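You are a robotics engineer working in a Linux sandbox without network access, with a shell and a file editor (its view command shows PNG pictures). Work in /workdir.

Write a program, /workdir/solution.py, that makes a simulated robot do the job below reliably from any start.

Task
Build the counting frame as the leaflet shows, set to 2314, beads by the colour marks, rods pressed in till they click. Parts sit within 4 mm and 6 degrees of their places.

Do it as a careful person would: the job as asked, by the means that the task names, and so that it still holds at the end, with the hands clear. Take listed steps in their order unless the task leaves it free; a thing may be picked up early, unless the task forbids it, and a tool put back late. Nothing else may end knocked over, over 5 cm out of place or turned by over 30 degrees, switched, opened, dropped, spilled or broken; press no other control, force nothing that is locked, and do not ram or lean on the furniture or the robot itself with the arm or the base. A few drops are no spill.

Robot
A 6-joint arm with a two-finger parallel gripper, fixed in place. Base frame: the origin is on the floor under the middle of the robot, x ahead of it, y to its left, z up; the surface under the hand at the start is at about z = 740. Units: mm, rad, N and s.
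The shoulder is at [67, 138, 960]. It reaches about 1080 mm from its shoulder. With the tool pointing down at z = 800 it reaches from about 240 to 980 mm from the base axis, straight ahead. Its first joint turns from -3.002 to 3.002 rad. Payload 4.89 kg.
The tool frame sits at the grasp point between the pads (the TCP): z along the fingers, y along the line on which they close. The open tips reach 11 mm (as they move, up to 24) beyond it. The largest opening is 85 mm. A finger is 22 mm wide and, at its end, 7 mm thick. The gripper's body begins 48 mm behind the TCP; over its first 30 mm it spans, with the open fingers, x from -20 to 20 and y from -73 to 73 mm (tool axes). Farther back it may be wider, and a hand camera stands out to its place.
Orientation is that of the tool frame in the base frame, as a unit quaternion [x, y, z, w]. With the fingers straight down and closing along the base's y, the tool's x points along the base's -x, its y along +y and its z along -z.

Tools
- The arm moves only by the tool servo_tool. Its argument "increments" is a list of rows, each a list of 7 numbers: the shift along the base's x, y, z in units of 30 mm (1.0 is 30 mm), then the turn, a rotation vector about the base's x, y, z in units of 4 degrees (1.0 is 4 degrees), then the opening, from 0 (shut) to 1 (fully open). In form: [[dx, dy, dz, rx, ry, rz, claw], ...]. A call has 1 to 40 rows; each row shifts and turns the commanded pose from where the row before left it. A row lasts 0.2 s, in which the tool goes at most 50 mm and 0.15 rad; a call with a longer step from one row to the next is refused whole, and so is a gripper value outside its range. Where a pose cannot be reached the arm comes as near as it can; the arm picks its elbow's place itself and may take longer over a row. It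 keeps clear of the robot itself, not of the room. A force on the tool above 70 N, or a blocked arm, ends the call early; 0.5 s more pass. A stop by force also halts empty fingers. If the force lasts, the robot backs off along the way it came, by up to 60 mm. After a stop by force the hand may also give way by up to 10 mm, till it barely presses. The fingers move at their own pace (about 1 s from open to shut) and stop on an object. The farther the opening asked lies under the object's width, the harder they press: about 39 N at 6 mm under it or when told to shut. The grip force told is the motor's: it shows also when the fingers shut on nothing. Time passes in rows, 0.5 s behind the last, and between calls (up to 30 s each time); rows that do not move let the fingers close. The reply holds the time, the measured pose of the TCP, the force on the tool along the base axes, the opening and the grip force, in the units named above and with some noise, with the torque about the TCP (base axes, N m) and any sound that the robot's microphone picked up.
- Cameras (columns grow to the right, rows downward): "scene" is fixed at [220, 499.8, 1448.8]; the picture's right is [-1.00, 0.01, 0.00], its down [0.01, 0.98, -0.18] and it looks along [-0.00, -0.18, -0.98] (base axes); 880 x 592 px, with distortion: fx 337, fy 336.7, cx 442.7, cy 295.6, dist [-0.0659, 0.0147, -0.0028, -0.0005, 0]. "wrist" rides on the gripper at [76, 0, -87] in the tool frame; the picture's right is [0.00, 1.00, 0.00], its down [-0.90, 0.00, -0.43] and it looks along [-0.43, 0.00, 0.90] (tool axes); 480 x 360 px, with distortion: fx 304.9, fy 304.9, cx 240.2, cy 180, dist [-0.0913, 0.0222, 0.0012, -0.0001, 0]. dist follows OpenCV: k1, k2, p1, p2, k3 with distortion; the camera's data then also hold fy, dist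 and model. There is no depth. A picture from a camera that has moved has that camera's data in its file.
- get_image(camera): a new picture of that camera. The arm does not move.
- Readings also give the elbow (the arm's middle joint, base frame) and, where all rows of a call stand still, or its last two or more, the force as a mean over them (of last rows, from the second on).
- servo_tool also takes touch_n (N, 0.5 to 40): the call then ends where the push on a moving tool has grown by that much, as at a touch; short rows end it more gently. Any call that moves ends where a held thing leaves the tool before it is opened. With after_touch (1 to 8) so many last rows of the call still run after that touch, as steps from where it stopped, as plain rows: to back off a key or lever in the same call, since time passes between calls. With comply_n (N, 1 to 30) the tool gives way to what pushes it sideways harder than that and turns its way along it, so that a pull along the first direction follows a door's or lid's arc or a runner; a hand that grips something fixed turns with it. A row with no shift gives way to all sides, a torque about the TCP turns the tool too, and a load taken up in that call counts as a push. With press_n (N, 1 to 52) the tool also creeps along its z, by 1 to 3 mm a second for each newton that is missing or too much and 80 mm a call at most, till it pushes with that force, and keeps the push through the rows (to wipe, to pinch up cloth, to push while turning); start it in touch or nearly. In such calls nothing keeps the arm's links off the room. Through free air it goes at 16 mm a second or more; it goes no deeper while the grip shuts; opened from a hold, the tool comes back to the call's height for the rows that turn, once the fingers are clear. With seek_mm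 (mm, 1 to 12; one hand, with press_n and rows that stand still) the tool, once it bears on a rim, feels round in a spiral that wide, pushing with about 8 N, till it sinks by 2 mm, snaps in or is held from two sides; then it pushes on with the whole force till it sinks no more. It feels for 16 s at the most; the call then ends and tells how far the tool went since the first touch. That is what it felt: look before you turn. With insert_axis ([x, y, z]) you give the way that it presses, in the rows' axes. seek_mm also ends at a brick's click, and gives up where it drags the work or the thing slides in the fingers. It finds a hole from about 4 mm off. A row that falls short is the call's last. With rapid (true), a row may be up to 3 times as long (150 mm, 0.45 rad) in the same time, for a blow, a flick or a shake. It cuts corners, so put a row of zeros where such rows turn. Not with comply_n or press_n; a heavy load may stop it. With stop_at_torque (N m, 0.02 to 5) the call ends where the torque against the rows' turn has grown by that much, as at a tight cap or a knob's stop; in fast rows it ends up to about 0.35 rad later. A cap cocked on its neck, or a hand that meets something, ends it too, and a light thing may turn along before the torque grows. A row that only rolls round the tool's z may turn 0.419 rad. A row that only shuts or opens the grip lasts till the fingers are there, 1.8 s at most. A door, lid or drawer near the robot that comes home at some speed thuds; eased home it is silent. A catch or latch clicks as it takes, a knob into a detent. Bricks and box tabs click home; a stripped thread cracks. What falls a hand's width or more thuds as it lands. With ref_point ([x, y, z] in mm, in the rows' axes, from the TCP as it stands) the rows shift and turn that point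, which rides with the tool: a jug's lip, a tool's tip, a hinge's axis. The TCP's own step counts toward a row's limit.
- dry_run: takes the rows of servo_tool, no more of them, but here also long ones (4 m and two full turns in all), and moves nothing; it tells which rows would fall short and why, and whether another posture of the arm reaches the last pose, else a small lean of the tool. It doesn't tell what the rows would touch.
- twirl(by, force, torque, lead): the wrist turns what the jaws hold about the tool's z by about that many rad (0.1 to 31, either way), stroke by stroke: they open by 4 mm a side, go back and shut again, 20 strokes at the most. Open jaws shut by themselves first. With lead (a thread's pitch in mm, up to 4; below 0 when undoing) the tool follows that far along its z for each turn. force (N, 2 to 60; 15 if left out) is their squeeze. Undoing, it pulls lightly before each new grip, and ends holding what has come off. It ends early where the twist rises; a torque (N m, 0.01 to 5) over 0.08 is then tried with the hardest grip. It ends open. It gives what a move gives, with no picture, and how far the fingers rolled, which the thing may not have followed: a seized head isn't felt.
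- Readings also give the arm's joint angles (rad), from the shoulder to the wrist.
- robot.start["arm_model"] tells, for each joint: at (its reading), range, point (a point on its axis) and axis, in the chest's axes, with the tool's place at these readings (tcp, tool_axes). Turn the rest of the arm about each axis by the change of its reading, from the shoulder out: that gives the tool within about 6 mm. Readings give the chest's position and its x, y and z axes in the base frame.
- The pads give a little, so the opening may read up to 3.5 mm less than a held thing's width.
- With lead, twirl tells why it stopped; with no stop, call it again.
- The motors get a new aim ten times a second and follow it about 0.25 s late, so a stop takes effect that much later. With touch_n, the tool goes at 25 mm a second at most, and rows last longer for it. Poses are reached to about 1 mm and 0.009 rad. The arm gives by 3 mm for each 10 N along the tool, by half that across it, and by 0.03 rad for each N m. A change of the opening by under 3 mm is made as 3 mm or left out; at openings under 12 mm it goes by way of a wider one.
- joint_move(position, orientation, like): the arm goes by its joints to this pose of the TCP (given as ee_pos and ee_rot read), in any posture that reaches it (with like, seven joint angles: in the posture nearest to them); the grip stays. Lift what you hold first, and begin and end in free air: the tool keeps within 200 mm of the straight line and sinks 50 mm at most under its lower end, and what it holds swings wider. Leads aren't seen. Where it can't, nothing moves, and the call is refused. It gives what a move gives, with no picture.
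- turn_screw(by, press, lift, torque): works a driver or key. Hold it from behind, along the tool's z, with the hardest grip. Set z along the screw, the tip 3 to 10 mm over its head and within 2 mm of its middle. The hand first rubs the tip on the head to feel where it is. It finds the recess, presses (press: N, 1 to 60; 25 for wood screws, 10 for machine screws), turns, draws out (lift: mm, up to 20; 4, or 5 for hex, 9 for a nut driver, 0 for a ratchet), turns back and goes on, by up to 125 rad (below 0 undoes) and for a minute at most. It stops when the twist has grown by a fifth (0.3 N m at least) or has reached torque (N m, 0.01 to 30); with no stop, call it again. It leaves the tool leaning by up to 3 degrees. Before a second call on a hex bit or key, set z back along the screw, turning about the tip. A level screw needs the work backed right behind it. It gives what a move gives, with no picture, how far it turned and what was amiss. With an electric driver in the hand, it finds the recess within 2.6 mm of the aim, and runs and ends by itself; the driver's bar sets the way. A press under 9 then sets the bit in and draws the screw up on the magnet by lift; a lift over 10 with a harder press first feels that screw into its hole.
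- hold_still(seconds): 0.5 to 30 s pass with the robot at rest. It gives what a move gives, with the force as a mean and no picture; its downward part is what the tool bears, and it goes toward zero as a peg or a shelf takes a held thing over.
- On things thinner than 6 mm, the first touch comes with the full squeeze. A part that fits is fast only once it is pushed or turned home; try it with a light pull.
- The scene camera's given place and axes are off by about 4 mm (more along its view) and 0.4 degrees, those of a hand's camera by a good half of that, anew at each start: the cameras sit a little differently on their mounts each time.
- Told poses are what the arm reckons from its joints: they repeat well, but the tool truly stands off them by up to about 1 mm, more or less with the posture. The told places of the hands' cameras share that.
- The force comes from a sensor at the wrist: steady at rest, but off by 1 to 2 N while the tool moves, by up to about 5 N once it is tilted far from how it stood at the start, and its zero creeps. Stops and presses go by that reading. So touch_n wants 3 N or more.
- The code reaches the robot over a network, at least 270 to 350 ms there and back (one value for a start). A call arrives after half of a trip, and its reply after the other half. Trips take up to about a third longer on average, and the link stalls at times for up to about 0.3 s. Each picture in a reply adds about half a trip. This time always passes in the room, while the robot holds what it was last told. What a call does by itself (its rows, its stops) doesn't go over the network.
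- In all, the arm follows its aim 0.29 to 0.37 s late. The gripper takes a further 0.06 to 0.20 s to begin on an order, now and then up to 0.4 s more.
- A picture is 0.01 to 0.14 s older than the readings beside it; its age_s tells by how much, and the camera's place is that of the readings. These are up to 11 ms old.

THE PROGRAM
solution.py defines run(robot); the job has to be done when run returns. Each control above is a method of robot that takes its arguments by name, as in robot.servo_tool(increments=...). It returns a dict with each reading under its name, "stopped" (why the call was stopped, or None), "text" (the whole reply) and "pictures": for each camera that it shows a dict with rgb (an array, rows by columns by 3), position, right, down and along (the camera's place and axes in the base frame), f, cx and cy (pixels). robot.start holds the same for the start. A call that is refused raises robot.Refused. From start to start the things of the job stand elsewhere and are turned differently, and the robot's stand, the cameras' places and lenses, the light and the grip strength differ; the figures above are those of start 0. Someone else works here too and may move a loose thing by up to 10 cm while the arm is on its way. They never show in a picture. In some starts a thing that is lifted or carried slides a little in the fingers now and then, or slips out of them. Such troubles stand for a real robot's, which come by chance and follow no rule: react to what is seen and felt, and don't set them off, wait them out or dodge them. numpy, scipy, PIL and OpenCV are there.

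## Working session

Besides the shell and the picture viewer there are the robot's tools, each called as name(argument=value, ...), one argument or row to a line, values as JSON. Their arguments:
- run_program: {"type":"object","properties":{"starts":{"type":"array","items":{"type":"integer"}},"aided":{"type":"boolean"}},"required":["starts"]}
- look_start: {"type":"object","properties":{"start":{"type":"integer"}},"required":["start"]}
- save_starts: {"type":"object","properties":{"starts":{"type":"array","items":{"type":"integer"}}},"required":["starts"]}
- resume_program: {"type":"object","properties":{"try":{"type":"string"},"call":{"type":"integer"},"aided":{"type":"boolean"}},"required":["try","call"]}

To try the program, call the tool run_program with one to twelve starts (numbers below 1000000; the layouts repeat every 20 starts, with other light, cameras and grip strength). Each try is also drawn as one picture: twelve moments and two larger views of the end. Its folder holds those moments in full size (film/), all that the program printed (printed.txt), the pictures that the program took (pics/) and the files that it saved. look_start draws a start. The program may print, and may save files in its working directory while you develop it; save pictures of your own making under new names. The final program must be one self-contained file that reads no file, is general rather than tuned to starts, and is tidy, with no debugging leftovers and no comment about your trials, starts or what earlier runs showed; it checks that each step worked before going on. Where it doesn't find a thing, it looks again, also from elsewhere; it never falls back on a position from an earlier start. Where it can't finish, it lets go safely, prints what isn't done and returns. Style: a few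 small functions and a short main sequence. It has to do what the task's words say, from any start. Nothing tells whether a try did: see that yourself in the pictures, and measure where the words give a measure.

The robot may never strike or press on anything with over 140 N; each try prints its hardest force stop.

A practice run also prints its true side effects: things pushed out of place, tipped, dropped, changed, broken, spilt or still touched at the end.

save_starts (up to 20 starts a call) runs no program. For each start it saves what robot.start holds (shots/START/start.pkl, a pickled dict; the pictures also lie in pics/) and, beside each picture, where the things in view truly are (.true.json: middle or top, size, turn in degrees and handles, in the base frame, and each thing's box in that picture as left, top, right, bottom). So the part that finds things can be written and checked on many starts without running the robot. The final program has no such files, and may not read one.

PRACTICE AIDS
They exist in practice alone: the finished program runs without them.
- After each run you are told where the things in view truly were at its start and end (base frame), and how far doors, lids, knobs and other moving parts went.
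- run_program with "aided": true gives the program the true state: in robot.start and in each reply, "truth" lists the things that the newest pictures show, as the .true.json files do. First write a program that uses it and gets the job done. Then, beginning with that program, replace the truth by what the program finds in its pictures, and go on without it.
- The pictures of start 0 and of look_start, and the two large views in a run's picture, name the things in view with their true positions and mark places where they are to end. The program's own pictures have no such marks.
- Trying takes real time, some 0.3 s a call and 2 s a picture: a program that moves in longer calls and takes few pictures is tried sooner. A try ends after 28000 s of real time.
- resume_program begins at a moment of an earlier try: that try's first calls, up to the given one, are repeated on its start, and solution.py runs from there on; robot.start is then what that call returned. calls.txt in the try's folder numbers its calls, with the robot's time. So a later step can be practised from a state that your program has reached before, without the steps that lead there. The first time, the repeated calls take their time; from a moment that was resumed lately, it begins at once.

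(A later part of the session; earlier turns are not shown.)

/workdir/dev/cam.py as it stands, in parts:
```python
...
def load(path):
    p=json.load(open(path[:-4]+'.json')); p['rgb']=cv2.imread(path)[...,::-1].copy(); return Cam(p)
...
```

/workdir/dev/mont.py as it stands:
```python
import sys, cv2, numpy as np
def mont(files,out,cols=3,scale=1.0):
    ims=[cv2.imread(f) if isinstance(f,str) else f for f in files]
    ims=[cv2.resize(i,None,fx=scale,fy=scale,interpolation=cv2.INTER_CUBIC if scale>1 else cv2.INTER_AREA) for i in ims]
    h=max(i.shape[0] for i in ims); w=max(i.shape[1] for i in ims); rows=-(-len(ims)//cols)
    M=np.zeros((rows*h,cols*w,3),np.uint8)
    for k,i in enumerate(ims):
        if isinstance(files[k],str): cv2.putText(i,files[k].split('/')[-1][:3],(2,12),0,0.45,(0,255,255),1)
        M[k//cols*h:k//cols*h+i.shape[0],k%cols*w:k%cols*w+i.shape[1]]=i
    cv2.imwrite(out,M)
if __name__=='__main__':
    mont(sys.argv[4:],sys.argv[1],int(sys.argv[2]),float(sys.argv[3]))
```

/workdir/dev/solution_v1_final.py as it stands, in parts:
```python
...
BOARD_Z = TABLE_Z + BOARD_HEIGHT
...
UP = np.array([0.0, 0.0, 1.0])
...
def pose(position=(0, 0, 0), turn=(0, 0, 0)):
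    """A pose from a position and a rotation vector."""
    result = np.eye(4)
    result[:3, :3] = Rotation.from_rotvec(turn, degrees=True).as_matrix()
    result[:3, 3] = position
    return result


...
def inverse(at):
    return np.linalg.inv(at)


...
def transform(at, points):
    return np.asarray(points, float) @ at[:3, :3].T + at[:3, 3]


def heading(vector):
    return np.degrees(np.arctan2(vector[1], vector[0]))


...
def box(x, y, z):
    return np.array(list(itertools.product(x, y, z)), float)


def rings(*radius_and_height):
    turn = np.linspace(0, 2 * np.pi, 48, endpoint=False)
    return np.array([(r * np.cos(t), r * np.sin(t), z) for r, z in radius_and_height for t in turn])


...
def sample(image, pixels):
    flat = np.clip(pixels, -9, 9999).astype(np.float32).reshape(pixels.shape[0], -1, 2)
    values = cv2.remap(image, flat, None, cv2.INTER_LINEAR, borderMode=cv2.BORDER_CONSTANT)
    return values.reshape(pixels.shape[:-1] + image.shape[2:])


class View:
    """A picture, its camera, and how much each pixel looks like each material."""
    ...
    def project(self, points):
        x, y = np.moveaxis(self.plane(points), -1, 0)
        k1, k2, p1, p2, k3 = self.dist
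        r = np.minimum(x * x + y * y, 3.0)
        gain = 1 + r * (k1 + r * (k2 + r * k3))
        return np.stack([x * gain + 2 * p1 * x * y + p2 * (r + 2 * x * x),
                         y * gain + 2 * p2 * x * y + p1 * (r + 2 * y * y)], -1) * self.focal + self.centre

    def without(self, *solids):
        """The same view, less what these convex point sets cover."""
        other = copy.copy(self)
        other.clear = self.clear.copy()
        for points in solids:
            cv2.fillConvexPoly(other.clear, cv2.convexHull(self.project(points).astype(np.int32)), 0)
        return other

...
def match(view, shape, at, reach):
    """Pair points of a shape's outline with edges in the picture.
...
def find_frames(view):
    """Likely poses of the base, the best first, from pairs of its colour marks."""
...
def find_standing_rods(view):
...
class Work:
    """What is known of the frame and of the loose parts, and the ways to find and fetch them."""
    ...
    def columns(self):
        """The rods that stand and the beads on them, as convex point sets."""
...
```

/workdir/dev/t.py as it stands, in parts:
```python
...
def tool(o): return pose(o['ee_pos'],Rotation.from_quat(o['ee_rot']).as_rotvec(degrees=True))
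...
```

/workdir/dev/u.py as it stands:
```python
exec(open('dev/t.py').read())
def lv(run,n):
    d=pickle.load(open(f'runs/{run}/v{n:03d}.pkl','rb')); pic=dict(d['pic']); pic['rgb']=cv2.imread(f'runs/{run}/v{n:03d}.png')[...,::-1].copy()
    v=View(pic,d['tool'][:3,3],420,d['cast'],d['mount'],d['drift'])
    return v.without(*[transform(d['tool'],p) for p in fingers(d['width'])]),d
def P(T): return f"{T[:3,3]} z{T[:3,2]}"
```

```bash
cd /workdir; cat > dev/t11.py <<'EOF'
exec(open('dev/u.py').read())
import json
def base_truth(s):
    for k in (s,s%20,s%20+20,s%20+40):
        for c in ('scene','wrist'):
            j=json.load(open(f'shots/{k}/pics/000_{c}.true.json')); j=j if isinstance(j,list) else j.get('things',j)
            for t in j:
                if t['name']=='counting frame base': return np.array(t['centre'])
            for t in j:
                if t['name']=='top bar': return np.array(t['centre'])+(95.5,95.5,7)
def one(s):
    o=pickle.load(open(f'shots/{s}/start.pkl','rb')); b=base_truth(s); r=[]
    for c,p in o['pictures'].items():
        v=View(p,o['ee_pos'],800); fs=find_frames(v)
        r.append(f"{c} {[int(np.linalg.norm(f[:2,3]-b[:2])) for f in fs]}")
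    return f"{s} tcp {np.array(o['ee_pos']).round()} yaw {heading(tool(o)[:3,1])-90:.0f} base {b[:2]} cam {np.array(o['pictures']['scene']['position']).round()} f {o['pictures']['scene']['f']:.0f} {r}"
if __name__=='__main__':
    from multiprocessing import Pool
    for l in Pool(6).map(one,[a+b for a in range(20) for b in (0,20,40)]): print(l)
EOF
nproc; python3 dev/t11.py
```

```text
2
0 tcp [ 550.  109. 1006.] yaw 0 base [448.5 519.5] cam [ 220.  500. 1449.] f 337 ['scene [2]', 'wrist []']
20 tcp [ 367.  271. 1066.] yaw 0 base [449.5 519.5] cam [  51.  650. 1449.] f 419 ['scene [5]', 'wrist [3]']
40 tcp [ 442.  205. 1094.] yaw 0 base [449.5 519.5] cam [  51.  650. 1289.] f 330 ['scene [4]', 'wrist [11]']
1 tcp [ 452.  244. 1091.] yaw 0 base [555. 414.] cam [ 221.  649. 1289.] f 370 ['scene [6]', 'wrist [4]']
21 tcp [ 301.  536. 1010.] yaw 0 base [555.5 413.5] cam [  51. -649. 1450.] f 482 ['scene [3]', 'wrist [1]']
41 tcp [ 604.   -2. 1104.] yaw 0 base [555.5 413.5] cam [ 220. -499. 1290.] f 382 ['scene [4]', 'wrist []']
2 tcp [ 185.  573. 1037.] yaw 0 base [590.5 590.5] cam [ 400.  500. 1449.] f 415 ['scene [10]', 'wrist [5]']
22 tcp [ 285.  332. 1067.] yaw 0 base [590.5 590.5] cam [ 220. -499. 1290.] f 494 ['scene [23]', 'wrist [2]']
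42 tcp [ 156.  505. 1012.] yaw 0 base [590.5 590.5] cam [  50. -499. 1449.] f 418 ['scene [13]', 'wrist [1]']
3 tcp [ 119.  612. 1014.] yaw 0 base [555.5 555.5] cam [ 400.  500. 1449.] f 346 ['scene [3]', 'wrist [5]']
23 tcp [ 364.  433. 1024.] yaw 0 base [555.5 555.5] cam [ 400.  500. 1449.] f 377 ['scene [3]', 'wrist [4]']
43 tcp [ 282.  343. 1059.] yaw 0 base [555.5 555.5] cam [  51.  650. 1449.] f 403 ['scene [6]', 'wrist [3]']
4 tcp [  18.  595. 1085.] yaw 0 base [555.5 484.5] cam [ 221.  649. 1289.] f 330 ['scene [6]', 'wrist [5]']
24 tcp [ 212.  430. 1080.] yaw 0 base [555.5 484.5] cam [ 221. -499. 1449.] f 397 ['scene [5]', 'wrist [2]']
44 tcp [   5.  620. 1013.] yaw 0 base [555.5 484.5] cam [ 220. -499. 1449.] f 472 ['scene [13]', 'wrist []']
5 tcp [ 287.  409. 1063.] yaw 0 base [625.5 484.5] cam [ 221.  650. 1289.] f 459 ['scene [7]', 'wrist [1]']
25 tcp [  30.  507. 1012.] yaw -0 base [625.5 484.5] cam [  51. -649. 1449.] f 445 ['scene [15]', 'wrist []']
45 tcp [ 218.  480. 1063.] yaw 0 base [625.5 484.5] cam [  50. -499. 1450.] f 366 ['scene [24]', 'wrist [6]']
6 tcp [ 490.  406. 1050.] yaw 0 base [555. 484.] cam [  51. -649. 1450.] f 482 ['scene [17]', 'wrist [2]']
26 tcp [ 287.  519. 1019.] yaw 0 base [555.5 484.5] cam [  51. -499. 1450.] f 461 ['scene [18]', 'wrist [1]']
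46 tcp [ 570.   76. 1084.] yaw 0 base [555.5 484.5] cam [ 400.  500. 1449.] f 353 ['scene [2]', 'wrist []']
7 tcp [ 547.  131. 1042.] yaw 0 base [590.5 449.5] cam [  51. -649. 1450.] f 477 ['scene [9]', 'wrist [0]']
27 tcp [ 530.  161. 1033.] yaw -0 base [590.5 449.5] cam [ 220.  649. 1449.] f 474 ['scene [4]', 'wrist [9]']
47 tcp [ 191.  524. 1024.] yaw 0 base [590.5 449.5] cam [  50. -649. 1449.] f 501 ['scene [2]', 'wrist [3]']
8 tcp [ 528.  105. 1088.] yaw 0 base [590.5 519.5] cam [ 220. -499. 1290.] f 445 ['scene [14]', 'wrist []']
28 tcp [ 508.   80. 1100.] yaw 0 base [590.5 519.5] cam [  51. -500. 1449.] f 382 ['scene [16]', 'wrist []']
48 tcp [ 603.  158. 1083.] yaw 0 base [590.5 519.5] cam [  51.  500. 1449.] f 474 ['scene [7]', 'wrist []']
9 tcp [ 549.  -10. 1070.] yaw 0 base [625.5 484.5] cam [  50. -649. 1449.] f 420 ['scene []', 'wrist []']
29 tcp [ 590.  101. 1100.] yaw -0 base [625.5 484.5] cam [  51.  500. 1449.] f 451 ['scene [7]', 'wrist [5]']
49 tcp [ 528.  296. 1054.] yaw 0 base [625.5 484.5] cam [  51. -649. 1449.] f 394 ['scene [9]', 'wrist [3]']
10 tcp [ 377.  304. 1064.] yaw 0 base [590.5 590.5] cam [  51.  650. 1449.] f 367 ['scene [2]', 'wrist [4]']
30 tcp [ 585.  273. 1070.] yaw 0 base [590.5 590.5] cam [  51.  650. 1289.] f 420 ['scene [4]', 'wrist [1]']
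50 tcp [ 262.  457. 1044.] yaw 0 base [590.5 590.5] cam [ 400.  650. 1449.] f 342 ['scene [1]', 'wrist [5]']
11 tcp [-13. 585. 999.] yaw 0 base [484.5 484.5] cam [  50. -499. 1290.] f 395 ['scene [12]', 'wrist []']
31 tcp [ 178.  428. 1099.] yaw 0 base [484.5 484.5] cam [  50.  650. 1449.] f 479 ['scene [7]', 'wrist [2]']
51 tcp [ 257.  418. 1013.] yaw 0 base [484.5 484.5] cam [ 400.  500. 1449.] f 430 ['scene [3]', 'wrist [6]']
12 tcp [ 414.  254. 1066.] yaw -0 base [625.5 484.5] cam [ 221.  650. 1289.] f 405 ['scene [2]', 'wrist [4]']
32 tcp [ 227.  375. 1018.] yaw 0 base [625.5 484.5] cam [  50. -649. 1449.] f 441 ['scene []', 'wrist [7]']
52 tcp [ 603.  145. 1086.] yaw 0 base [625.5 484.5] cam [ 220. -499. 1289.] f 475 ['scene [7]', 'wrist [4]']
13 tcp [ 212.  461. 1058.] yaw 0 base [696.5 484.5] cam [ 221. -499. 1290.] f 471 ['scene [2]', 'wrist [0]']
33 tcp [ 266.  484. 1004.] yaw -0 base [696.5 484.5] cam [  51. -499. 1450.] f 472 ['scene [15]', 'wrist [5]']
53 tcp [  75.  464. 1004.] yaw 0 base [696.5 484.5] cam [ 220. -499. 1289.] f 380 ['scene []', 'wrist []']
14 tcp [ 112.  457. 1018.] yaw 0 base [625.5 484.5] cam [ 220. -499. 1290.] f 367 ['scene []', 'wrist []']
34 tcp [  53.  499. 1084.] yaw 0 base [625.5 484.5] cam [ 220.  649. 1449.] f 397 ['scene [8]', 'wrist []']
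54 tcp [ 453.  293. 1077.] yaw 0 base [625.5 484.5] cam [ 220. -499. 1449.] f 421 ['scene [4]', 'wrist [5]']
15 tcp [ 528.  190. 1042.] yaw 0 base [519.5 449.5] cam [ 400.  500. 1449.] f 387 ['scene [9]', 'wrist [3]']
35 tcp [ 470.  269. 1091.] yaw 0 base [520. 449.] cam [  51. -499. 1450.] f 474 ['scene [4]', 'wrist [1]']
55 tcp [ 486.  220. 1061.] yaw 0 base [519.5 449.5] cam [  50. -649. 1449.] f 434 ['scene [15]', 'wrist [3]']
16 tcp [ 134.  611. 1037.] yaw 0 base [484.5 484.5] cam [ 400.  500. 1449.] f 403 ['scene [2]', 'wrist [3]']
36 tcp [510. 233. 998.] yaw 0 base [484.5 484.5] cam [  51. -499. 1449.] f 418 ['scene [23]', 'wrist [6]']
56 tcp [ 389.  201. 1020.] yaw 0 base [484.5 484.5] cam [ 220.  649. 1289.] f 342 ['scene [5]', 'wrist [1]']
17 tcp [ 448.  459. 1074.] yaw 0 base [520. 378.] cam [  51.  500. 1449.] f 489 ['scene [5]', 'wrist [4]']
37 tcp [ 452.  185. 1076.] yaw 0 base [520. 378.] cam [ 220. -499. 1449.] f 381 ['scene [11]', 'wrist [1]']
57 tcp [ 330.  453. 1072.] yaw 0 base [519.5 378.5] cam [ 220. -499. 1289.] f 372 ['scene [8]', 'wrist [5]']
18 tcp [ 415.  429. 1072.] yaw 0 base [555. 484.] cam [  51. -499. 1290.] f 412 ['scene [7]', 'wrist [3]']
38 tcp [  61.  576. 1096.] yaw 0 base [555.5 484.5] cam [ 220. -499. 1449.] f 473 ['scene [16]', 'wrist [3]']
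58 tcp [ 537.   22. 1064.] yaw 0 base [555.5 484.5] cam [ 220. -499. 1450.] f 466 ['scene [15]', 'wrist []']
19 tcp [ 536.  164. 1081.] yaw 0 base [590.5 378.5] cam [ 220. -499. 1290.] f 478 ['scene [3]', 'wrist [5]']
39 tcp [ 312.  303. 1045.] yaw 0 base [590.5 378.5] cam [ 221. -499. 1290.] f 388 ['scene [9]', 'wrist [5]']
59 tcp [ 424.  440. 1078.] yaw 0 base [590.5 378.5] cam [ 220. -499. 1290.] f 458 ['scene [6]', 'wrist [3]']
```

```bash
cd /workdir; cat > /tmp/a.py <<'EOF'
exec(open('dev/u.py').read())
import re
ims=[]
for s in (1,3,4,5,7,8,11,12,13,16,18):
    run=f'010_start{s}'
    drops=[int(m.group(1)) for l in open(f'runs/{run}/log.txt') if (m:=re.match(r'\[(\d+) \d+\] DROP rod',l))]
    ns=sorted(int(f[-7:-4]) for f in glob.glob(f'runs/{run}/v*.png'))
    last=[n for n in ns if n>drops[-1]][:3]
    seen={}
    for n in last:
        v,d=lv(run,n)
        for t in d['truth']:
            if t['name']=='wooden rod': seen[tuple(t['centre'])]=(transform(inverse(d['frame']),t['centre']).round().astype(int).tolist(),t['tilt'])
    print(s,last,list(seen.values()))
    ims.append(f'runs/{run}/v{last[1]:03d}.png')
mont(ims,'/tmp/m.png',3,1)
EOF
python3 /tmp/a.py
```

```text
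1 [89, 91, 93] [([32, -81, -27], 90), ([-266, 71, 41], 0), ([-93, -1, 45], 0), ([25, -109, -23], 94)]
3 [85, 87, 89] [([-53, -21, 5], 90), ([-269, 66, 41], 5), ([-94, 0, 45], 0), ([-215, 70, 41], 0)]
4 [89, 91, 93] [([-164, -55, -27], 90), ([-266, 70, 41], 0), ([-93, 0, 45], 0), ([-36, -92, -27], 90)]
5 [86, 88, 90] [([-161, -67, -27], 90), ([-238, 18, 3], 90), ([-120, 2, 5], 90), ([100, -15, 5], 90)]
7 [86, 88, 90] [([-230, -31, -7], 109), ([-156, 35, 4], 89), ([-93, 1, 45], 0), ([-172, -39, -27], 90)]
8 [86, 88, 90] [([3, -93, -26], 90), ([104, -14, 6], 90), ([-214, 20, 42], 0), ([-24, 9, 6], 90)]
11 [89, 91, 93] [([-13, -118, -10], 79), ([57, -110, -10], 85), ([-39, -77, -27], 90), ([40, -59, -20], 96)]
12 [86, 88, 90] [([-266, 18, 41], 0), ([177, -116, -27], 90), ([-95, -120, -11], 75), ([-176, -30, -27], 90)]
13 [89, 91, 93] [([-147, -21, 0], 65), ([83, -42, 65], 1), ([-32, -84, -27], 90), ([112, -111, -27], 90)]
16 [88, 90, 92] [([-270, 15, 41], 5), ([6, -28, 5], 90), ([-92, 0, 45], 0), ([-215, 71, 41], 0)]
18 [86, 88, 90] [([-137, -112, -27], 90), ([119, -112, -27], 90), ([-268, -30, -27], 90), ([-214, 69, 41], 0)]
```

View /tmp/m.png

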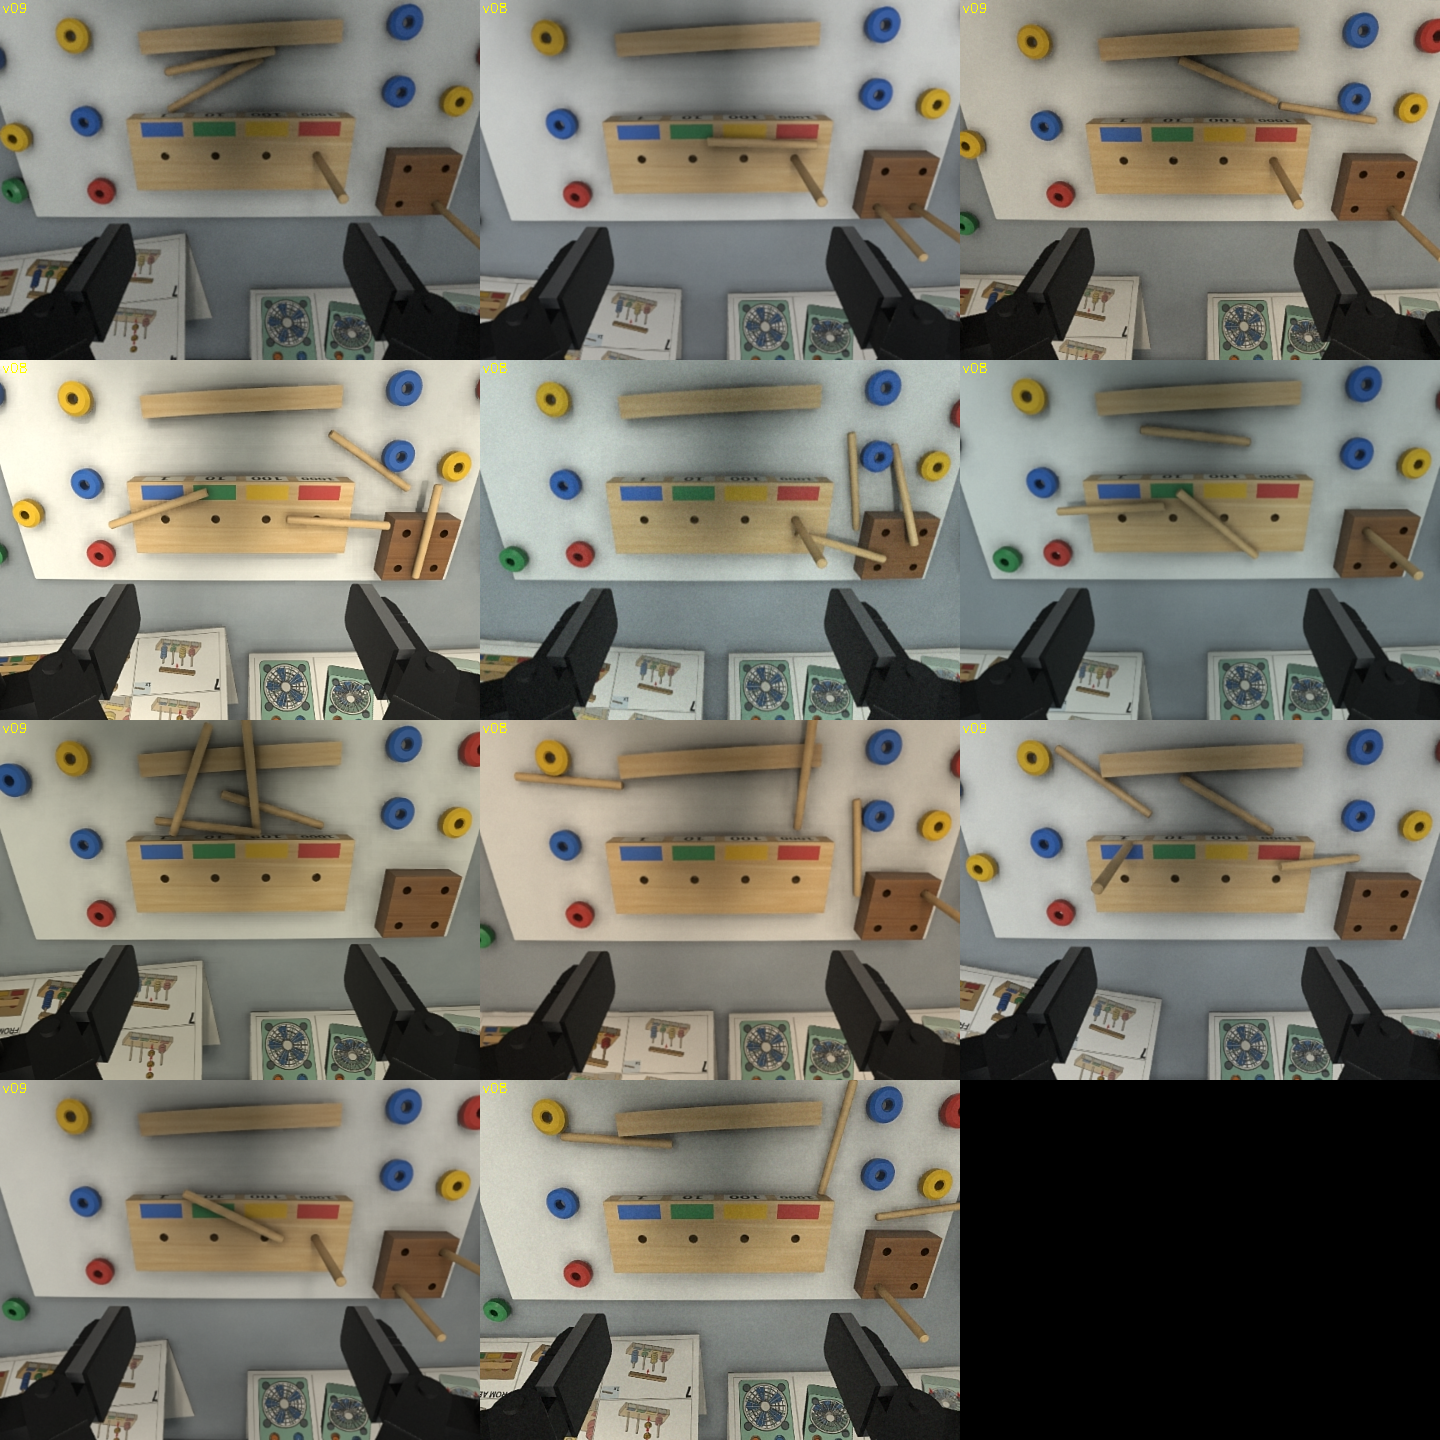

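```bash
cd /workdir; cat > /tmp/a.py <<'EOF'
exec(open('dev/u.py').read())
import re
ims=[]
for s in (1,3,4,5,7,8,11,12,13,16,18):
    run=f'010_start{s}'
    drops=[int(m.group(1)) for l in open(f'runs/{run}/log.txt') if (m:=re.match(r'\[(\d+) \d+\] DROP bar',l))]
    ns=sorted(int(f[-7:-4]) for f in glob.glob(f'runs/{run}/v*.png'))
    for k in drops:
        n=[n for n in ns if n>k][0]; v,d=lv(run,n)
        for t in d['truth']:
            if t['name']=='top bar': print(s,n,transform(inverse(d['frame']),t['centre']).round(),t['yaw'],t['tilt'])
        ims.append(f'runs/{run}/v{n:03d}.png')
    seen={}
    for n in ns[-3:]:
        v,d=lv(run,n)
        for t in d['truth']:
            if t['name']=='counting bead' and t['tilt'] not in (0,180): seen[tuple(t['centre'])]=(transform(inverse(d['frame']),t['centre']).round().astype(int).tolist(),t['tilt'])
    print('  beads',s,list(seen.values()))
mont(ims,'/tmp/m.png',3,0.9)
EOF
python3 /tmp/a.py
```

```text
  beads 1 []
3 102 [  -2. -136.  -23.] -42.0 0
3 121 [  1. -85. -23.] 132.0 0
3 136 [  1. -85. -23.] 133.0 0
  beads 3 []
  beads 4 [([-273, -148, -14], 90)]
5 103 [  -2. -128.  -23.] -32.0 0
5 122 [  -7. -116.  -23.] -21.0 0
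5 141 [ -5. -89.   0.] 25.0 13
  beads 5 [([40, -105, -14], 90)]
7 102 [  -3. -135.  -23.] -43.0 0
7 115 [  -4. -135.  -23.] -43.0 0
  beads 7 []
8 105 [ 21. -93. -15.] 118.0 175
  beads 8 [([152, -130, -13], 90)]
  beads 11 [([30, -73, -14], 90)]
  beads 12 [([37, -64, -16], 134)]
  beads 13 [([177, -151, -14], 90)]
16 105 [  -3. -135.  -23.] -42.0 0
16 124 [  8. -30.  12.] 104.0 90
  beads 16 [([-64, -122, -14], 90)]
  beads 18 []
```

View /tmp/m.png

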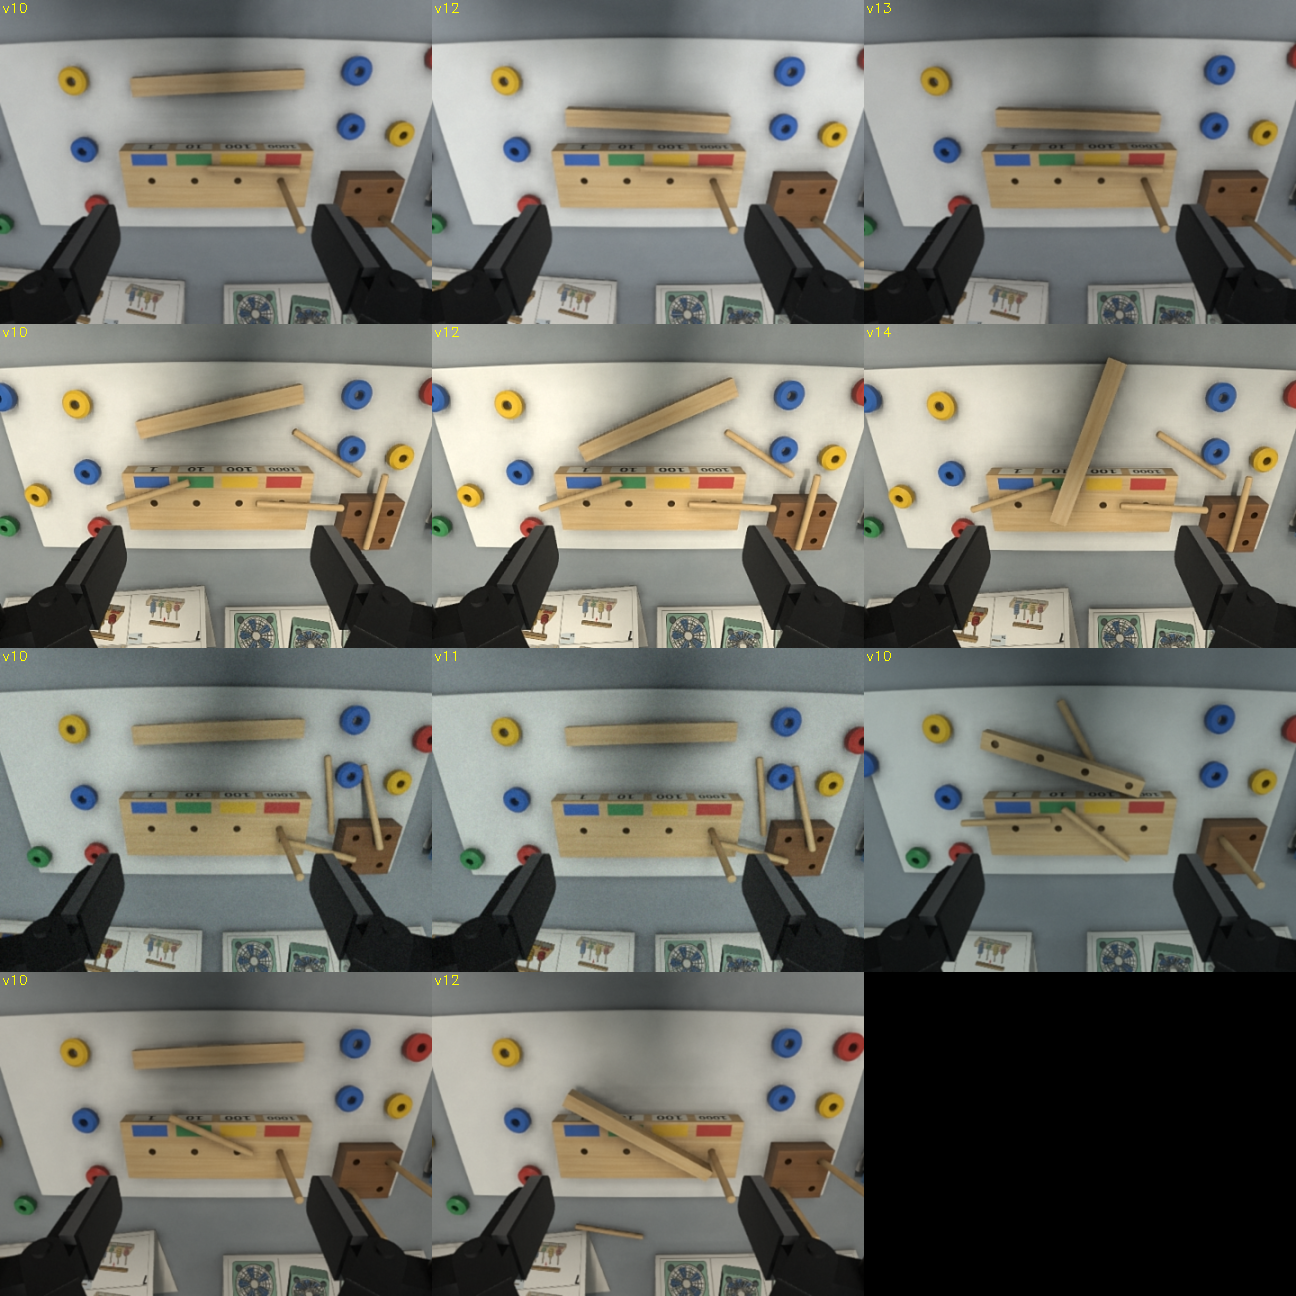

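```bash
cd /workdir; cat > dev/t12.py <<'EOF'
exec(open('dev/u.py').read())
import re
def find_stick(view, length, width):
    grid = box(range(-300, 300, 5), range(-300, 300), (0,)).reshape(120, 600, 3)
    half, found = int(width / 2), []
    for turn in range(0, 180, 3):
        at = pose((*view.middle[:2], BOARD_Z + 20), UP * turn)
        pixels = view.project(transform(at, grid))
        wood, dark, clear = (sample(image, pixels) for image in (view.like["wood"], view.like["hole"], view.clear))
        dark = cv2.blur(dark, (1, 3))
        flank = cv2.dilate(dark, np.ones((1, 5)))
        core = cv2.blur(dark, (half, 1))
        sides = [np.maximum((np.roll(flank, s * (half + 1), 1) - core) / K, 1 - np.roll(wood, s * (half + 4), 1)) for s in (-1, 1)]
        evidence = cv2.blur(wood * clear, (width - 3, 1)) * np.clip(np.minimum(*sides), 0, 1)
        score = cv2.blur(evidence, (1, length // 5))
        found.append((score.max(), at @ pose(grid.reshape(-1, 3)[score.argmax()])))
    return max(found, key=lambda f: f[0])
K=float(sys.argv[1]) if len(sys.argv)>1 else 0.15
def masked(v,d):
    w=Work.__new__(Work); w.frame=d['frame']; w.stacks=d['stacks']
    return v.without(*w.columns(),*[transform(r,rings((9,-65),(9,70))) for r in find_standing_rods(v)],transform(d['frame'],box((-137,137),(-50,-42),(-32,0))))
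def one(s):
    out=[]
    run=f'010_start{s}'
    drops=[int(m.group(1)) for l in open(f'runs/{run}/log.txt') if (m:=re.match(r'\[(\d+) \d+\] DROP rod',l))]
    ns=sorted(int(f[-7:-4]) for f in glob.glob(f'runs/{run}/v*.png'))
    for n in [17,19,21]+[n for n in ns if n>drops[-1]][:3]:
        v,d=lv(run,n); v=masked(v,d); res=[]
        rods=[t for t in d['truth'] if t['name']=='wooden rod' and 20<t['tilt']<160]
        for k in range(5):
            sc,at=find_stick(v,130,10)
            cam=v.camera[:3,3]; e=(99,99)
            for t in rods:
                c=np.array(t['centre']); p=cam+(c-cam)*(768-cam[2])/(c[2]-cam[2]); q=transform(inverse(at),p)
                if np.hypot(q[0]/5,q[1])<np.hypot(e[0]/5,e[1]): e=q[:2]
            ok=abs(e[1])<5 and abs(e[0])<60
            res.append(f"{sc:.2f}"+(f"({e[0]:.0f},{e[1]:.0f})" if ok else f"FALSE{transform(inverse(d['frame']),at[:3,3])[:2].round()}"))
            if not ok: break
            v=v.without(transform(at,box((-80,80),(-7,7),(0,))))
        out.append(f"{s} {n} lying {len(rods)} "+' '.join(res))
    return '\n'.join(out)
if __name__=='__main__':
    from multiprocessing import Pool
    t=time.time()
    for l in Pool(2).map(one,(1,3,4,5,7,8,11,12,13,16,18)): print(l)
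    print(time.time()-t)
EOF
python3 dev/t12.py
```

```text
1 17 lying 0 0.56FALSE[-580.   86.]
1 19 lying 0 0.43FALSE[  11. -131.]
1 21 lying 0 0.85FALSE[466. 245.]
1 89 lying 2 0.82(-4,0) 0.73(-5,0) 0.67FALSE[ -34. -145.]
1 91 lying 2 0.87(-6,1) 0.75(-1,-0) 0.56FALSE[ -35. -146.]
1 93 lying 2 0.89(-7,1) 0.74(-2,1) 0.59FALSE[285. 259.]
3 17 lying 0 0.57FALSE[-581.   83.]
3 19 lying 0 0.44FALSE[  10. -130.]
3 21 lying 0 0.72FALSE[446. 254.]
3 85 lying 1 0.84(-3,1) 0.59FALSE[-280.   99.]
3 87 lying 1 0.89(3,3) 0.59FALSE[  21. -127.]
3 89 lying 1 0.88(-28,2) 0.51FALSE[385. 271.]
4 17 lying 0 0.61FALSE[-517.   91.]
4 19 lying 0 0.45FALSE[ -24. -145.]
4 21 lying 0 0.65FALSE[ -44. -145.]
4 89 lying 2 0.85(-15,-2) 0.63FALSE[ -28. -145.]
4 91 lying 2 0.87(-12,-1) 0.67(-19,-1) 0.61FALSE[  10. -129.]
4 93 lying 2 0.84(-6,-0) 0.54FALSE[  -4. -143.]
5 17 lying 0 0.54FALSE[-580.   84.]
5 19 lying 0 0.48FALSE[ -23. -145.]
5 21 lying 0 0.83FALSE[403. 285.]
5 86 lying 4 0.93(-0,0) 0.93(-2,-0) 0.84(-1,0) 0.84(-6,2) 0.64FALSE[ -35. -145.]
5 88 lying 4 0.93(-5,-0) 0.92(-1,-1) 0.92(-5,-0) 0.87(-5,-1) 0.62FALSE[-79. -13.]
5 90 lying 4 0.91(-1,1) 0.64FALSE[-98. -14.]
7 17 lying 0 0.55FALSE[-517.   92.]
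7 19 lying 0 0.44FALSE[ -12. -144.]
7 21 lying 0 0.75FALSE[413. 274.]
7 86 lying 3 0.91(-7,-0) 0.86(-9,0) 0.83(-3,1) 0.60FALSE[ -34. -145.]
7 88 lying 3 0.90(-16,0) 0.87(-3,0) 0.75(-23,-0) 0.56FALSE[ -25. -143.]
7 90 lying 3 0.57FALSE[316. 274.]
8 17 lying 0 0.57FALSE[-525.   92.]
8 19 lying 0 0.48FALSE[  16. -129.]
8 21 lying 0 0.61FALSE[ -45. -131.]
8 86 lying 3 0.87(-0,1) 0.85(0,0) 0.75FALSE[99. -7.]
8 88 lying 3 0.92(-0,-1) 0.86(1,1) 0.86(-1,0) 0.63FALSE[  10. -129.]
8 90 lying 3 0.92(2,-2) 0.90(-1,-1) 0.86(-3,-1) 0.49FALSE[   5. -131.]
11 17 lying 0 0.54FALSE[-579.   86.]
11 19 lying 0 0.49FALSE[  10. -130.]
11 21 lying 0 0.81FALSE[396. 220.]
11 89 lying 4 0.83(-4,2) 0.69(-2,1) 0.56(-31,1) 0.53FALSE[ -45. -144.]
11 91 lying 4 0.88(3,-1) 0.83(-2,-0) 0.75(-5,-0) 0.63(11,-1) 0.53FALSE[195. 316.]
11 93 lying 4 0.81(1,-0) 0.80(-1,-2) 0.67FALSE[292. 252.]
12 17 lying 0 0.56FALSE[-580.   86.]
12 19 lying 0 0.46FALSE[ -23. -144.]
12 21 lying 0 0.64FALSE[ -44. -129.]
12 86 lying 3 0.86(-4,0) 0.70FALSE[ -30. -145.]
12 88 lying 3 0.90(-4,1) 0.88(1,1) 0.79(-4,1) 0.56FALSE[   1. -129.]
12 90 lying 3 0.87(-2,1) 0.70FALSE[348. 297.]
13 17 lying 0 0.55FALSE[-581.   83.]
13 19 lying 0 0.46FALSE[ -18. -144.]
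13 21 lying 0 0.64FALSE[ -44. -131.]
13 89 lying 3 0.81(-2,1) 0.67(-3,-1) 0.60FALSE[ -40. -144.]
13 91 lying 3 0.84(-1,-0) 0.83(-2,1) 0.76(14,-1) 0.50FALSE[   0. -129.]
13 93 lying 3 0.84(-4,0) 0.81(-5,-0) 0.65FALSE[221. 375.]
16 17 lying 0 0.55FALSE[-580.   85.]
16 19 lying 0 0.46FALSE[   5. -130.]
16 21 lying 0 0.62FALSE[ -43. -146.]
16 88 lying 1 0.68(-26,2) 0.64FALSE[ -25. -144.]
16 90 lying 1 0.75(-22,1) 0.58FALSE[  21. -129.]
16 92 lying 1 0.74(-27,0) 0.59FALSE[-94. -10.]
18 17 lying 0 0.58FALSE[-517.   91.]
18 19 lying 0 0.52FALSE[   5. -131.]
18 21 lying 0 0.72FALSE[378. 220.]
18 86 lying 3 0.87(-2,0) 0.75(-31,2) 0.66FALSE[ -29. -146.]
18 88 lying 3 0.91(-42,0) 0.88(2,-0) 0.84(2,-0) 0.61FALSE[   1. -130.]
18 90 lying 3 0.88(-0,0) 0.57FALSE[232. 254.]
38.258485555648804
```

```bash
cd /workdir; sed -i 's/transform(d\[.frame.\],box((-137,137),(-50,-42),(-32,0))))/transform(d["frame"],box((-137,137),(-50,-42),(-32,0))),transform(d["frame"],box((-700,700),(215,600),(-40,))),transform(d["frame"],box((-900,-480),(-300,600),(-40,))))/' dev/t12.py; for k in 0.15 0.25 0.4; do python3 dev/t12.py $k > /tmp/o$k.txt; python3 - <<EOF
import re,numpy as np
t=open('/tmp/o$k.txt').read()
T=np.array([float(x) for x in re.findall(r'(\d\.\d\d)\(',t)]); F=np.array([float(x) for x in re.findall(r'(\d\.\d\d)FALSE',t)])
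print($k,len(T),np.sort(T)[:14],np.sort(F)[::-1][:12])
EOF
done; grep -E "^(16|8) " /tmp/o0.25.txt
```

```text
0.15 68 [0.54 0.56 0.63 0.65 0.67 0.67 0.68 0.69 0.73 0.74 0.74 0.75 0.75 0.75] [0.75 0.7  0.67 0.66 0.66 0.66 0.65 0.64 0.64 0.64 0.64 0.64]
0.25 72 [0.47 0.48 0.54 0.58 0.6  0.62 0.62 0.62 0.63 0.64 0.65 0.65 0.67 0.67] [0.59 0.52 0.51 0.51 0.51 0.5  0.5  0.5  0.49 0.49 0.49 0.49]
0.4 70 [0.43 0.45 0.48 0.51 0.53 0.54 0.57 0.59 0.59 0.61 0.62 0.63 0.63 0.64] [0.59 0.52 0.51 0.51 0.5  0.5  0.5  0.5  0.49 0.49 0.49 0.48]
8 17 lying 0 0.50FALSE[-367.   -9.]
8 19 lying 0 0.38FALSE[-222.   74.]
8 21 lying 0 0.37FALSE[ -45. -131.]
8 86 lying 3 0.85(0,0) 0.67(-0,1) 0.62(-30,-5) 0.44FALSE[-369.   -1.]
8 88 lying 3 0.92(-0,-1) 0.85(-1,0) 0.76(1,1) 0.40FALSE[  15. -129.]
8 90 lying 3 0.89(-1,0) 0.87(2,-3) 0.86(-3,-1) 0.34FALSE[-79.  57.]
16 17 lying 0 0.49FALSE[-367.    2.]
16 19 lying 0 0.41FALSE[-221.   75.]
16 21 lying 0 0.37FALSE[ -43. -146.]
16 88 lying 1 0.60(-26,2) 0.51FALSE[-275.   29.]
16 90 lying 1 0.74(-22,1) 0.39FALSE[-300.   37.]
16 92 lying 1 0.70(-27,0) 0.41FALSE[-94. -10.]
```

```bash
cd /workdir; cat > dev/held.py <<'EOF'
import sys,re,numpy as np
np.set_printoptions(precision=1,suppress=True)
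for d in sys.argv[1:]:
    h=None;out=[]
    for l in open(d+'/log.txt'):
        m=re.search(r'held \[(.*?)\] \[(.*?)\]',l)
        if not m: continue
        x=np.array((m.group(1)+' '+m.group(2)).split(),float)
        if 'choose_grasp' in l: h=x
        elif h is not None:
            e=x-h
            if np.abs(e[:3]).max()>2 or np.abs(e[3:]).max()>2.5: out.append(l.split(']')[0]+l.split("'")[1] +str(e) if "'" in l else l[:12]+str(e))
    print(d[5:],*out)
EOF
python3 dev/held.py runs/009_start*
```

```text
009_start1
009_start10 [54 94rod[ 3.   0.3  3.8 -0.2  4.1  0. ]
009_start11
009_start12
009_start2
009_start3 [154 288yellow[  3.7   0.1   3.6  -0.1 -20.    0. ] [230 440green[ 0.3  0.2 -1.1  1.  -2.8 -0. ] [329 639bar[-0.1 -0.   3.1  0.   2.5 -0. ]
009_start4 [316 596blue[ 0.1  0.1  7.3  0.1  0.8 -0. ]
009_start5
009_start6
009_start7 [132 224red[-0.4 -0.1 -3.3 -0.   1.4 -0. ]
009_start8
009_start9
```

```bash
cd /workdir; cat > /tmp/a.py <<'EOF'
exec(open('dev/u.py').read())
A=[];F=[]
for s in range(60):
    o=pickle.load(open(f'shots/{s}/start.pkl','rb')); p=o['pictures']['wrist']; T=tool(o)
    A.append(np.r_[transform(inverse(T),p['position']),T[:3,:3].T@p['along']*100]); F.append(p['f'])
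A=np.array(A); print(A.mean(0),A.std(0),A.min(0),A.max(0),min(F),max(F))
EOF
python3 /tmp/a.py; python3 dev/mont.py /tmp/m.png 2 0.8 shots/{21,33,48,57}/pics/000_scene.png
```

```text
[ 75.77  -0.1  -87.21 -43.    -0.    90.28] [1.04 0.97 0.18 0.09 0.11 0.04] [ 74.02  -2.   -87.75 -43.29  -0.29  90.15] [ 77.93   1.68 -86.6  -42.8    0.21  90.38] 304.9 304.9
```

View /tmp/m.png

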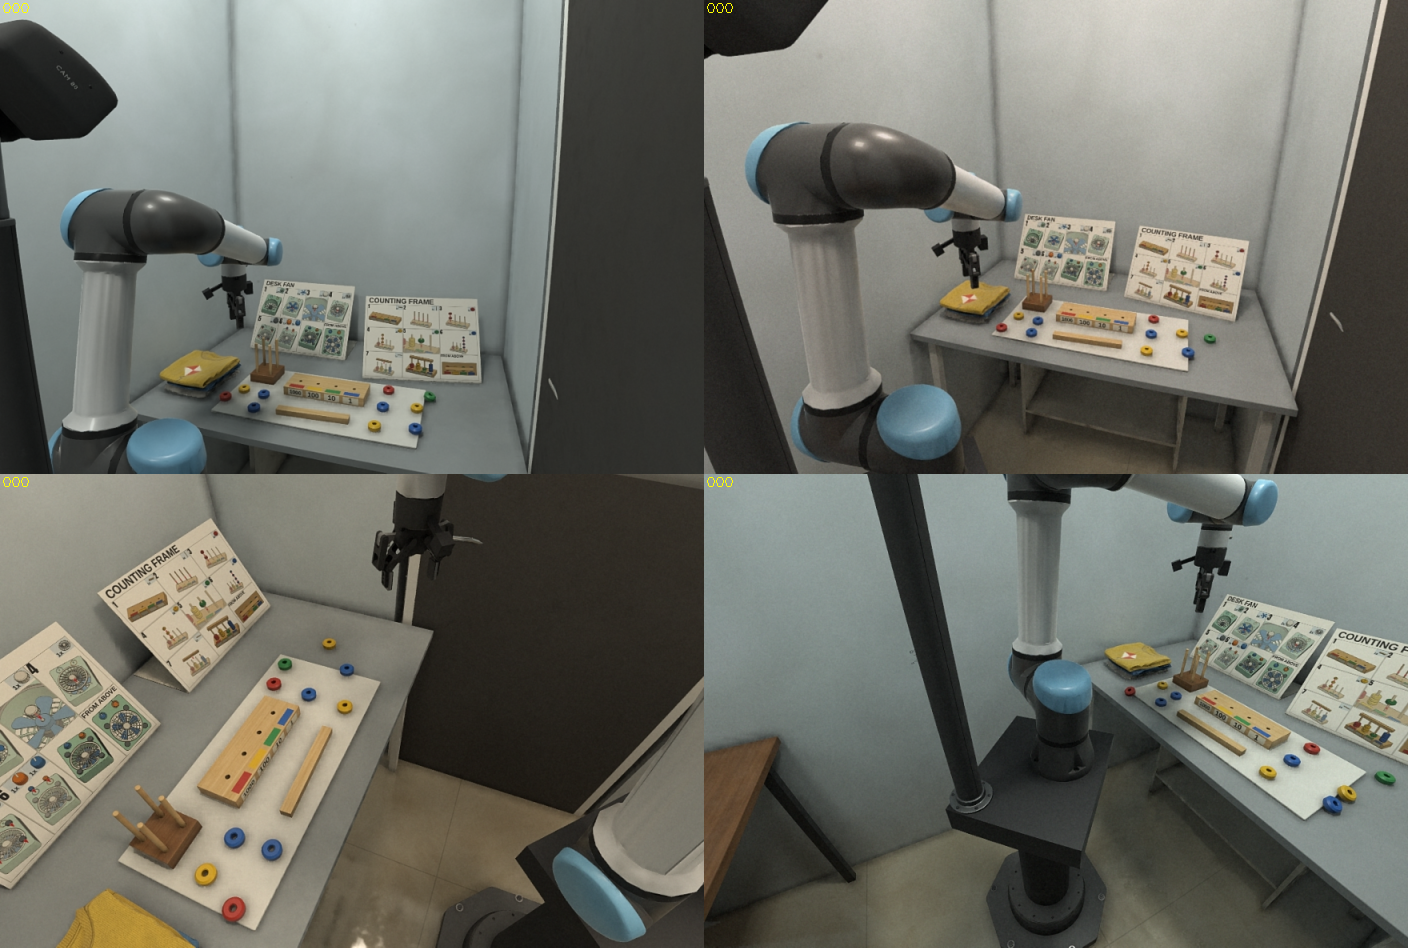

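```bash
cd /workdir; ls; ls src dev runs | head -120; wc -l src/*.py; cat dev/build.sh
```

```text
__pycache__
dev
pics
runs
shots
solution.py
src
start0
dev:
a.png
build.sh
cal.pkl
cam.py
col.py
dbg.py
drop.py
e1.py
e2.py
e3.py
e4.py
e5.py
exp1.py
held.py
lib.py
low.py
m1.py
mont.py
sc0.png
sc1.png
sc2.png
sc3.png
sc4.png
solution_v1_final.py
t.py
t1.py
t10.py
t11.py
t12.py
t2.py
t3.py
t4.py
t5.py
t6.py
t7.py
t8.py
t9.py
u.py

runs:
002_start1
003_start1
004_start1
005_start1
007_start0
007_start10
007_start15
007_start17
007_start6
007_start9
008_start0
009_start1
009_start10
009_start11
009_start12
009_start2
009_start3
009_start4
009_start5
009_start6
009_start7
009_start8
009_start9
010_start1
010_start11
010_start12
010_start13
010_start14
010_start16
010_start18
010_start3
010_start4
010_start5
010_start7
010_start8

src:
a_head.py
b_view.py
c_hand.py
d_find.py
e_grasp.py
f_work.py
g_job.py
  125 src/a_head.py
  172 src/b_view.py
  114 src/c_hand.py
  121 src/d_find.py
   82 src/e_grasp.py
  189 src/f_work.py
  117 src/g_job.py
  920 total
#!/bin/sh
cd /workdir; cat src/*.py > solution.py
if [ "$1" != final ]; then cat dev/dbg.py >> solution.py; for f in "$@"; do cat dev/$f.py >> solution.py; done; fi
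python3 -m py_compile solution.py && wc -l solution.py
```

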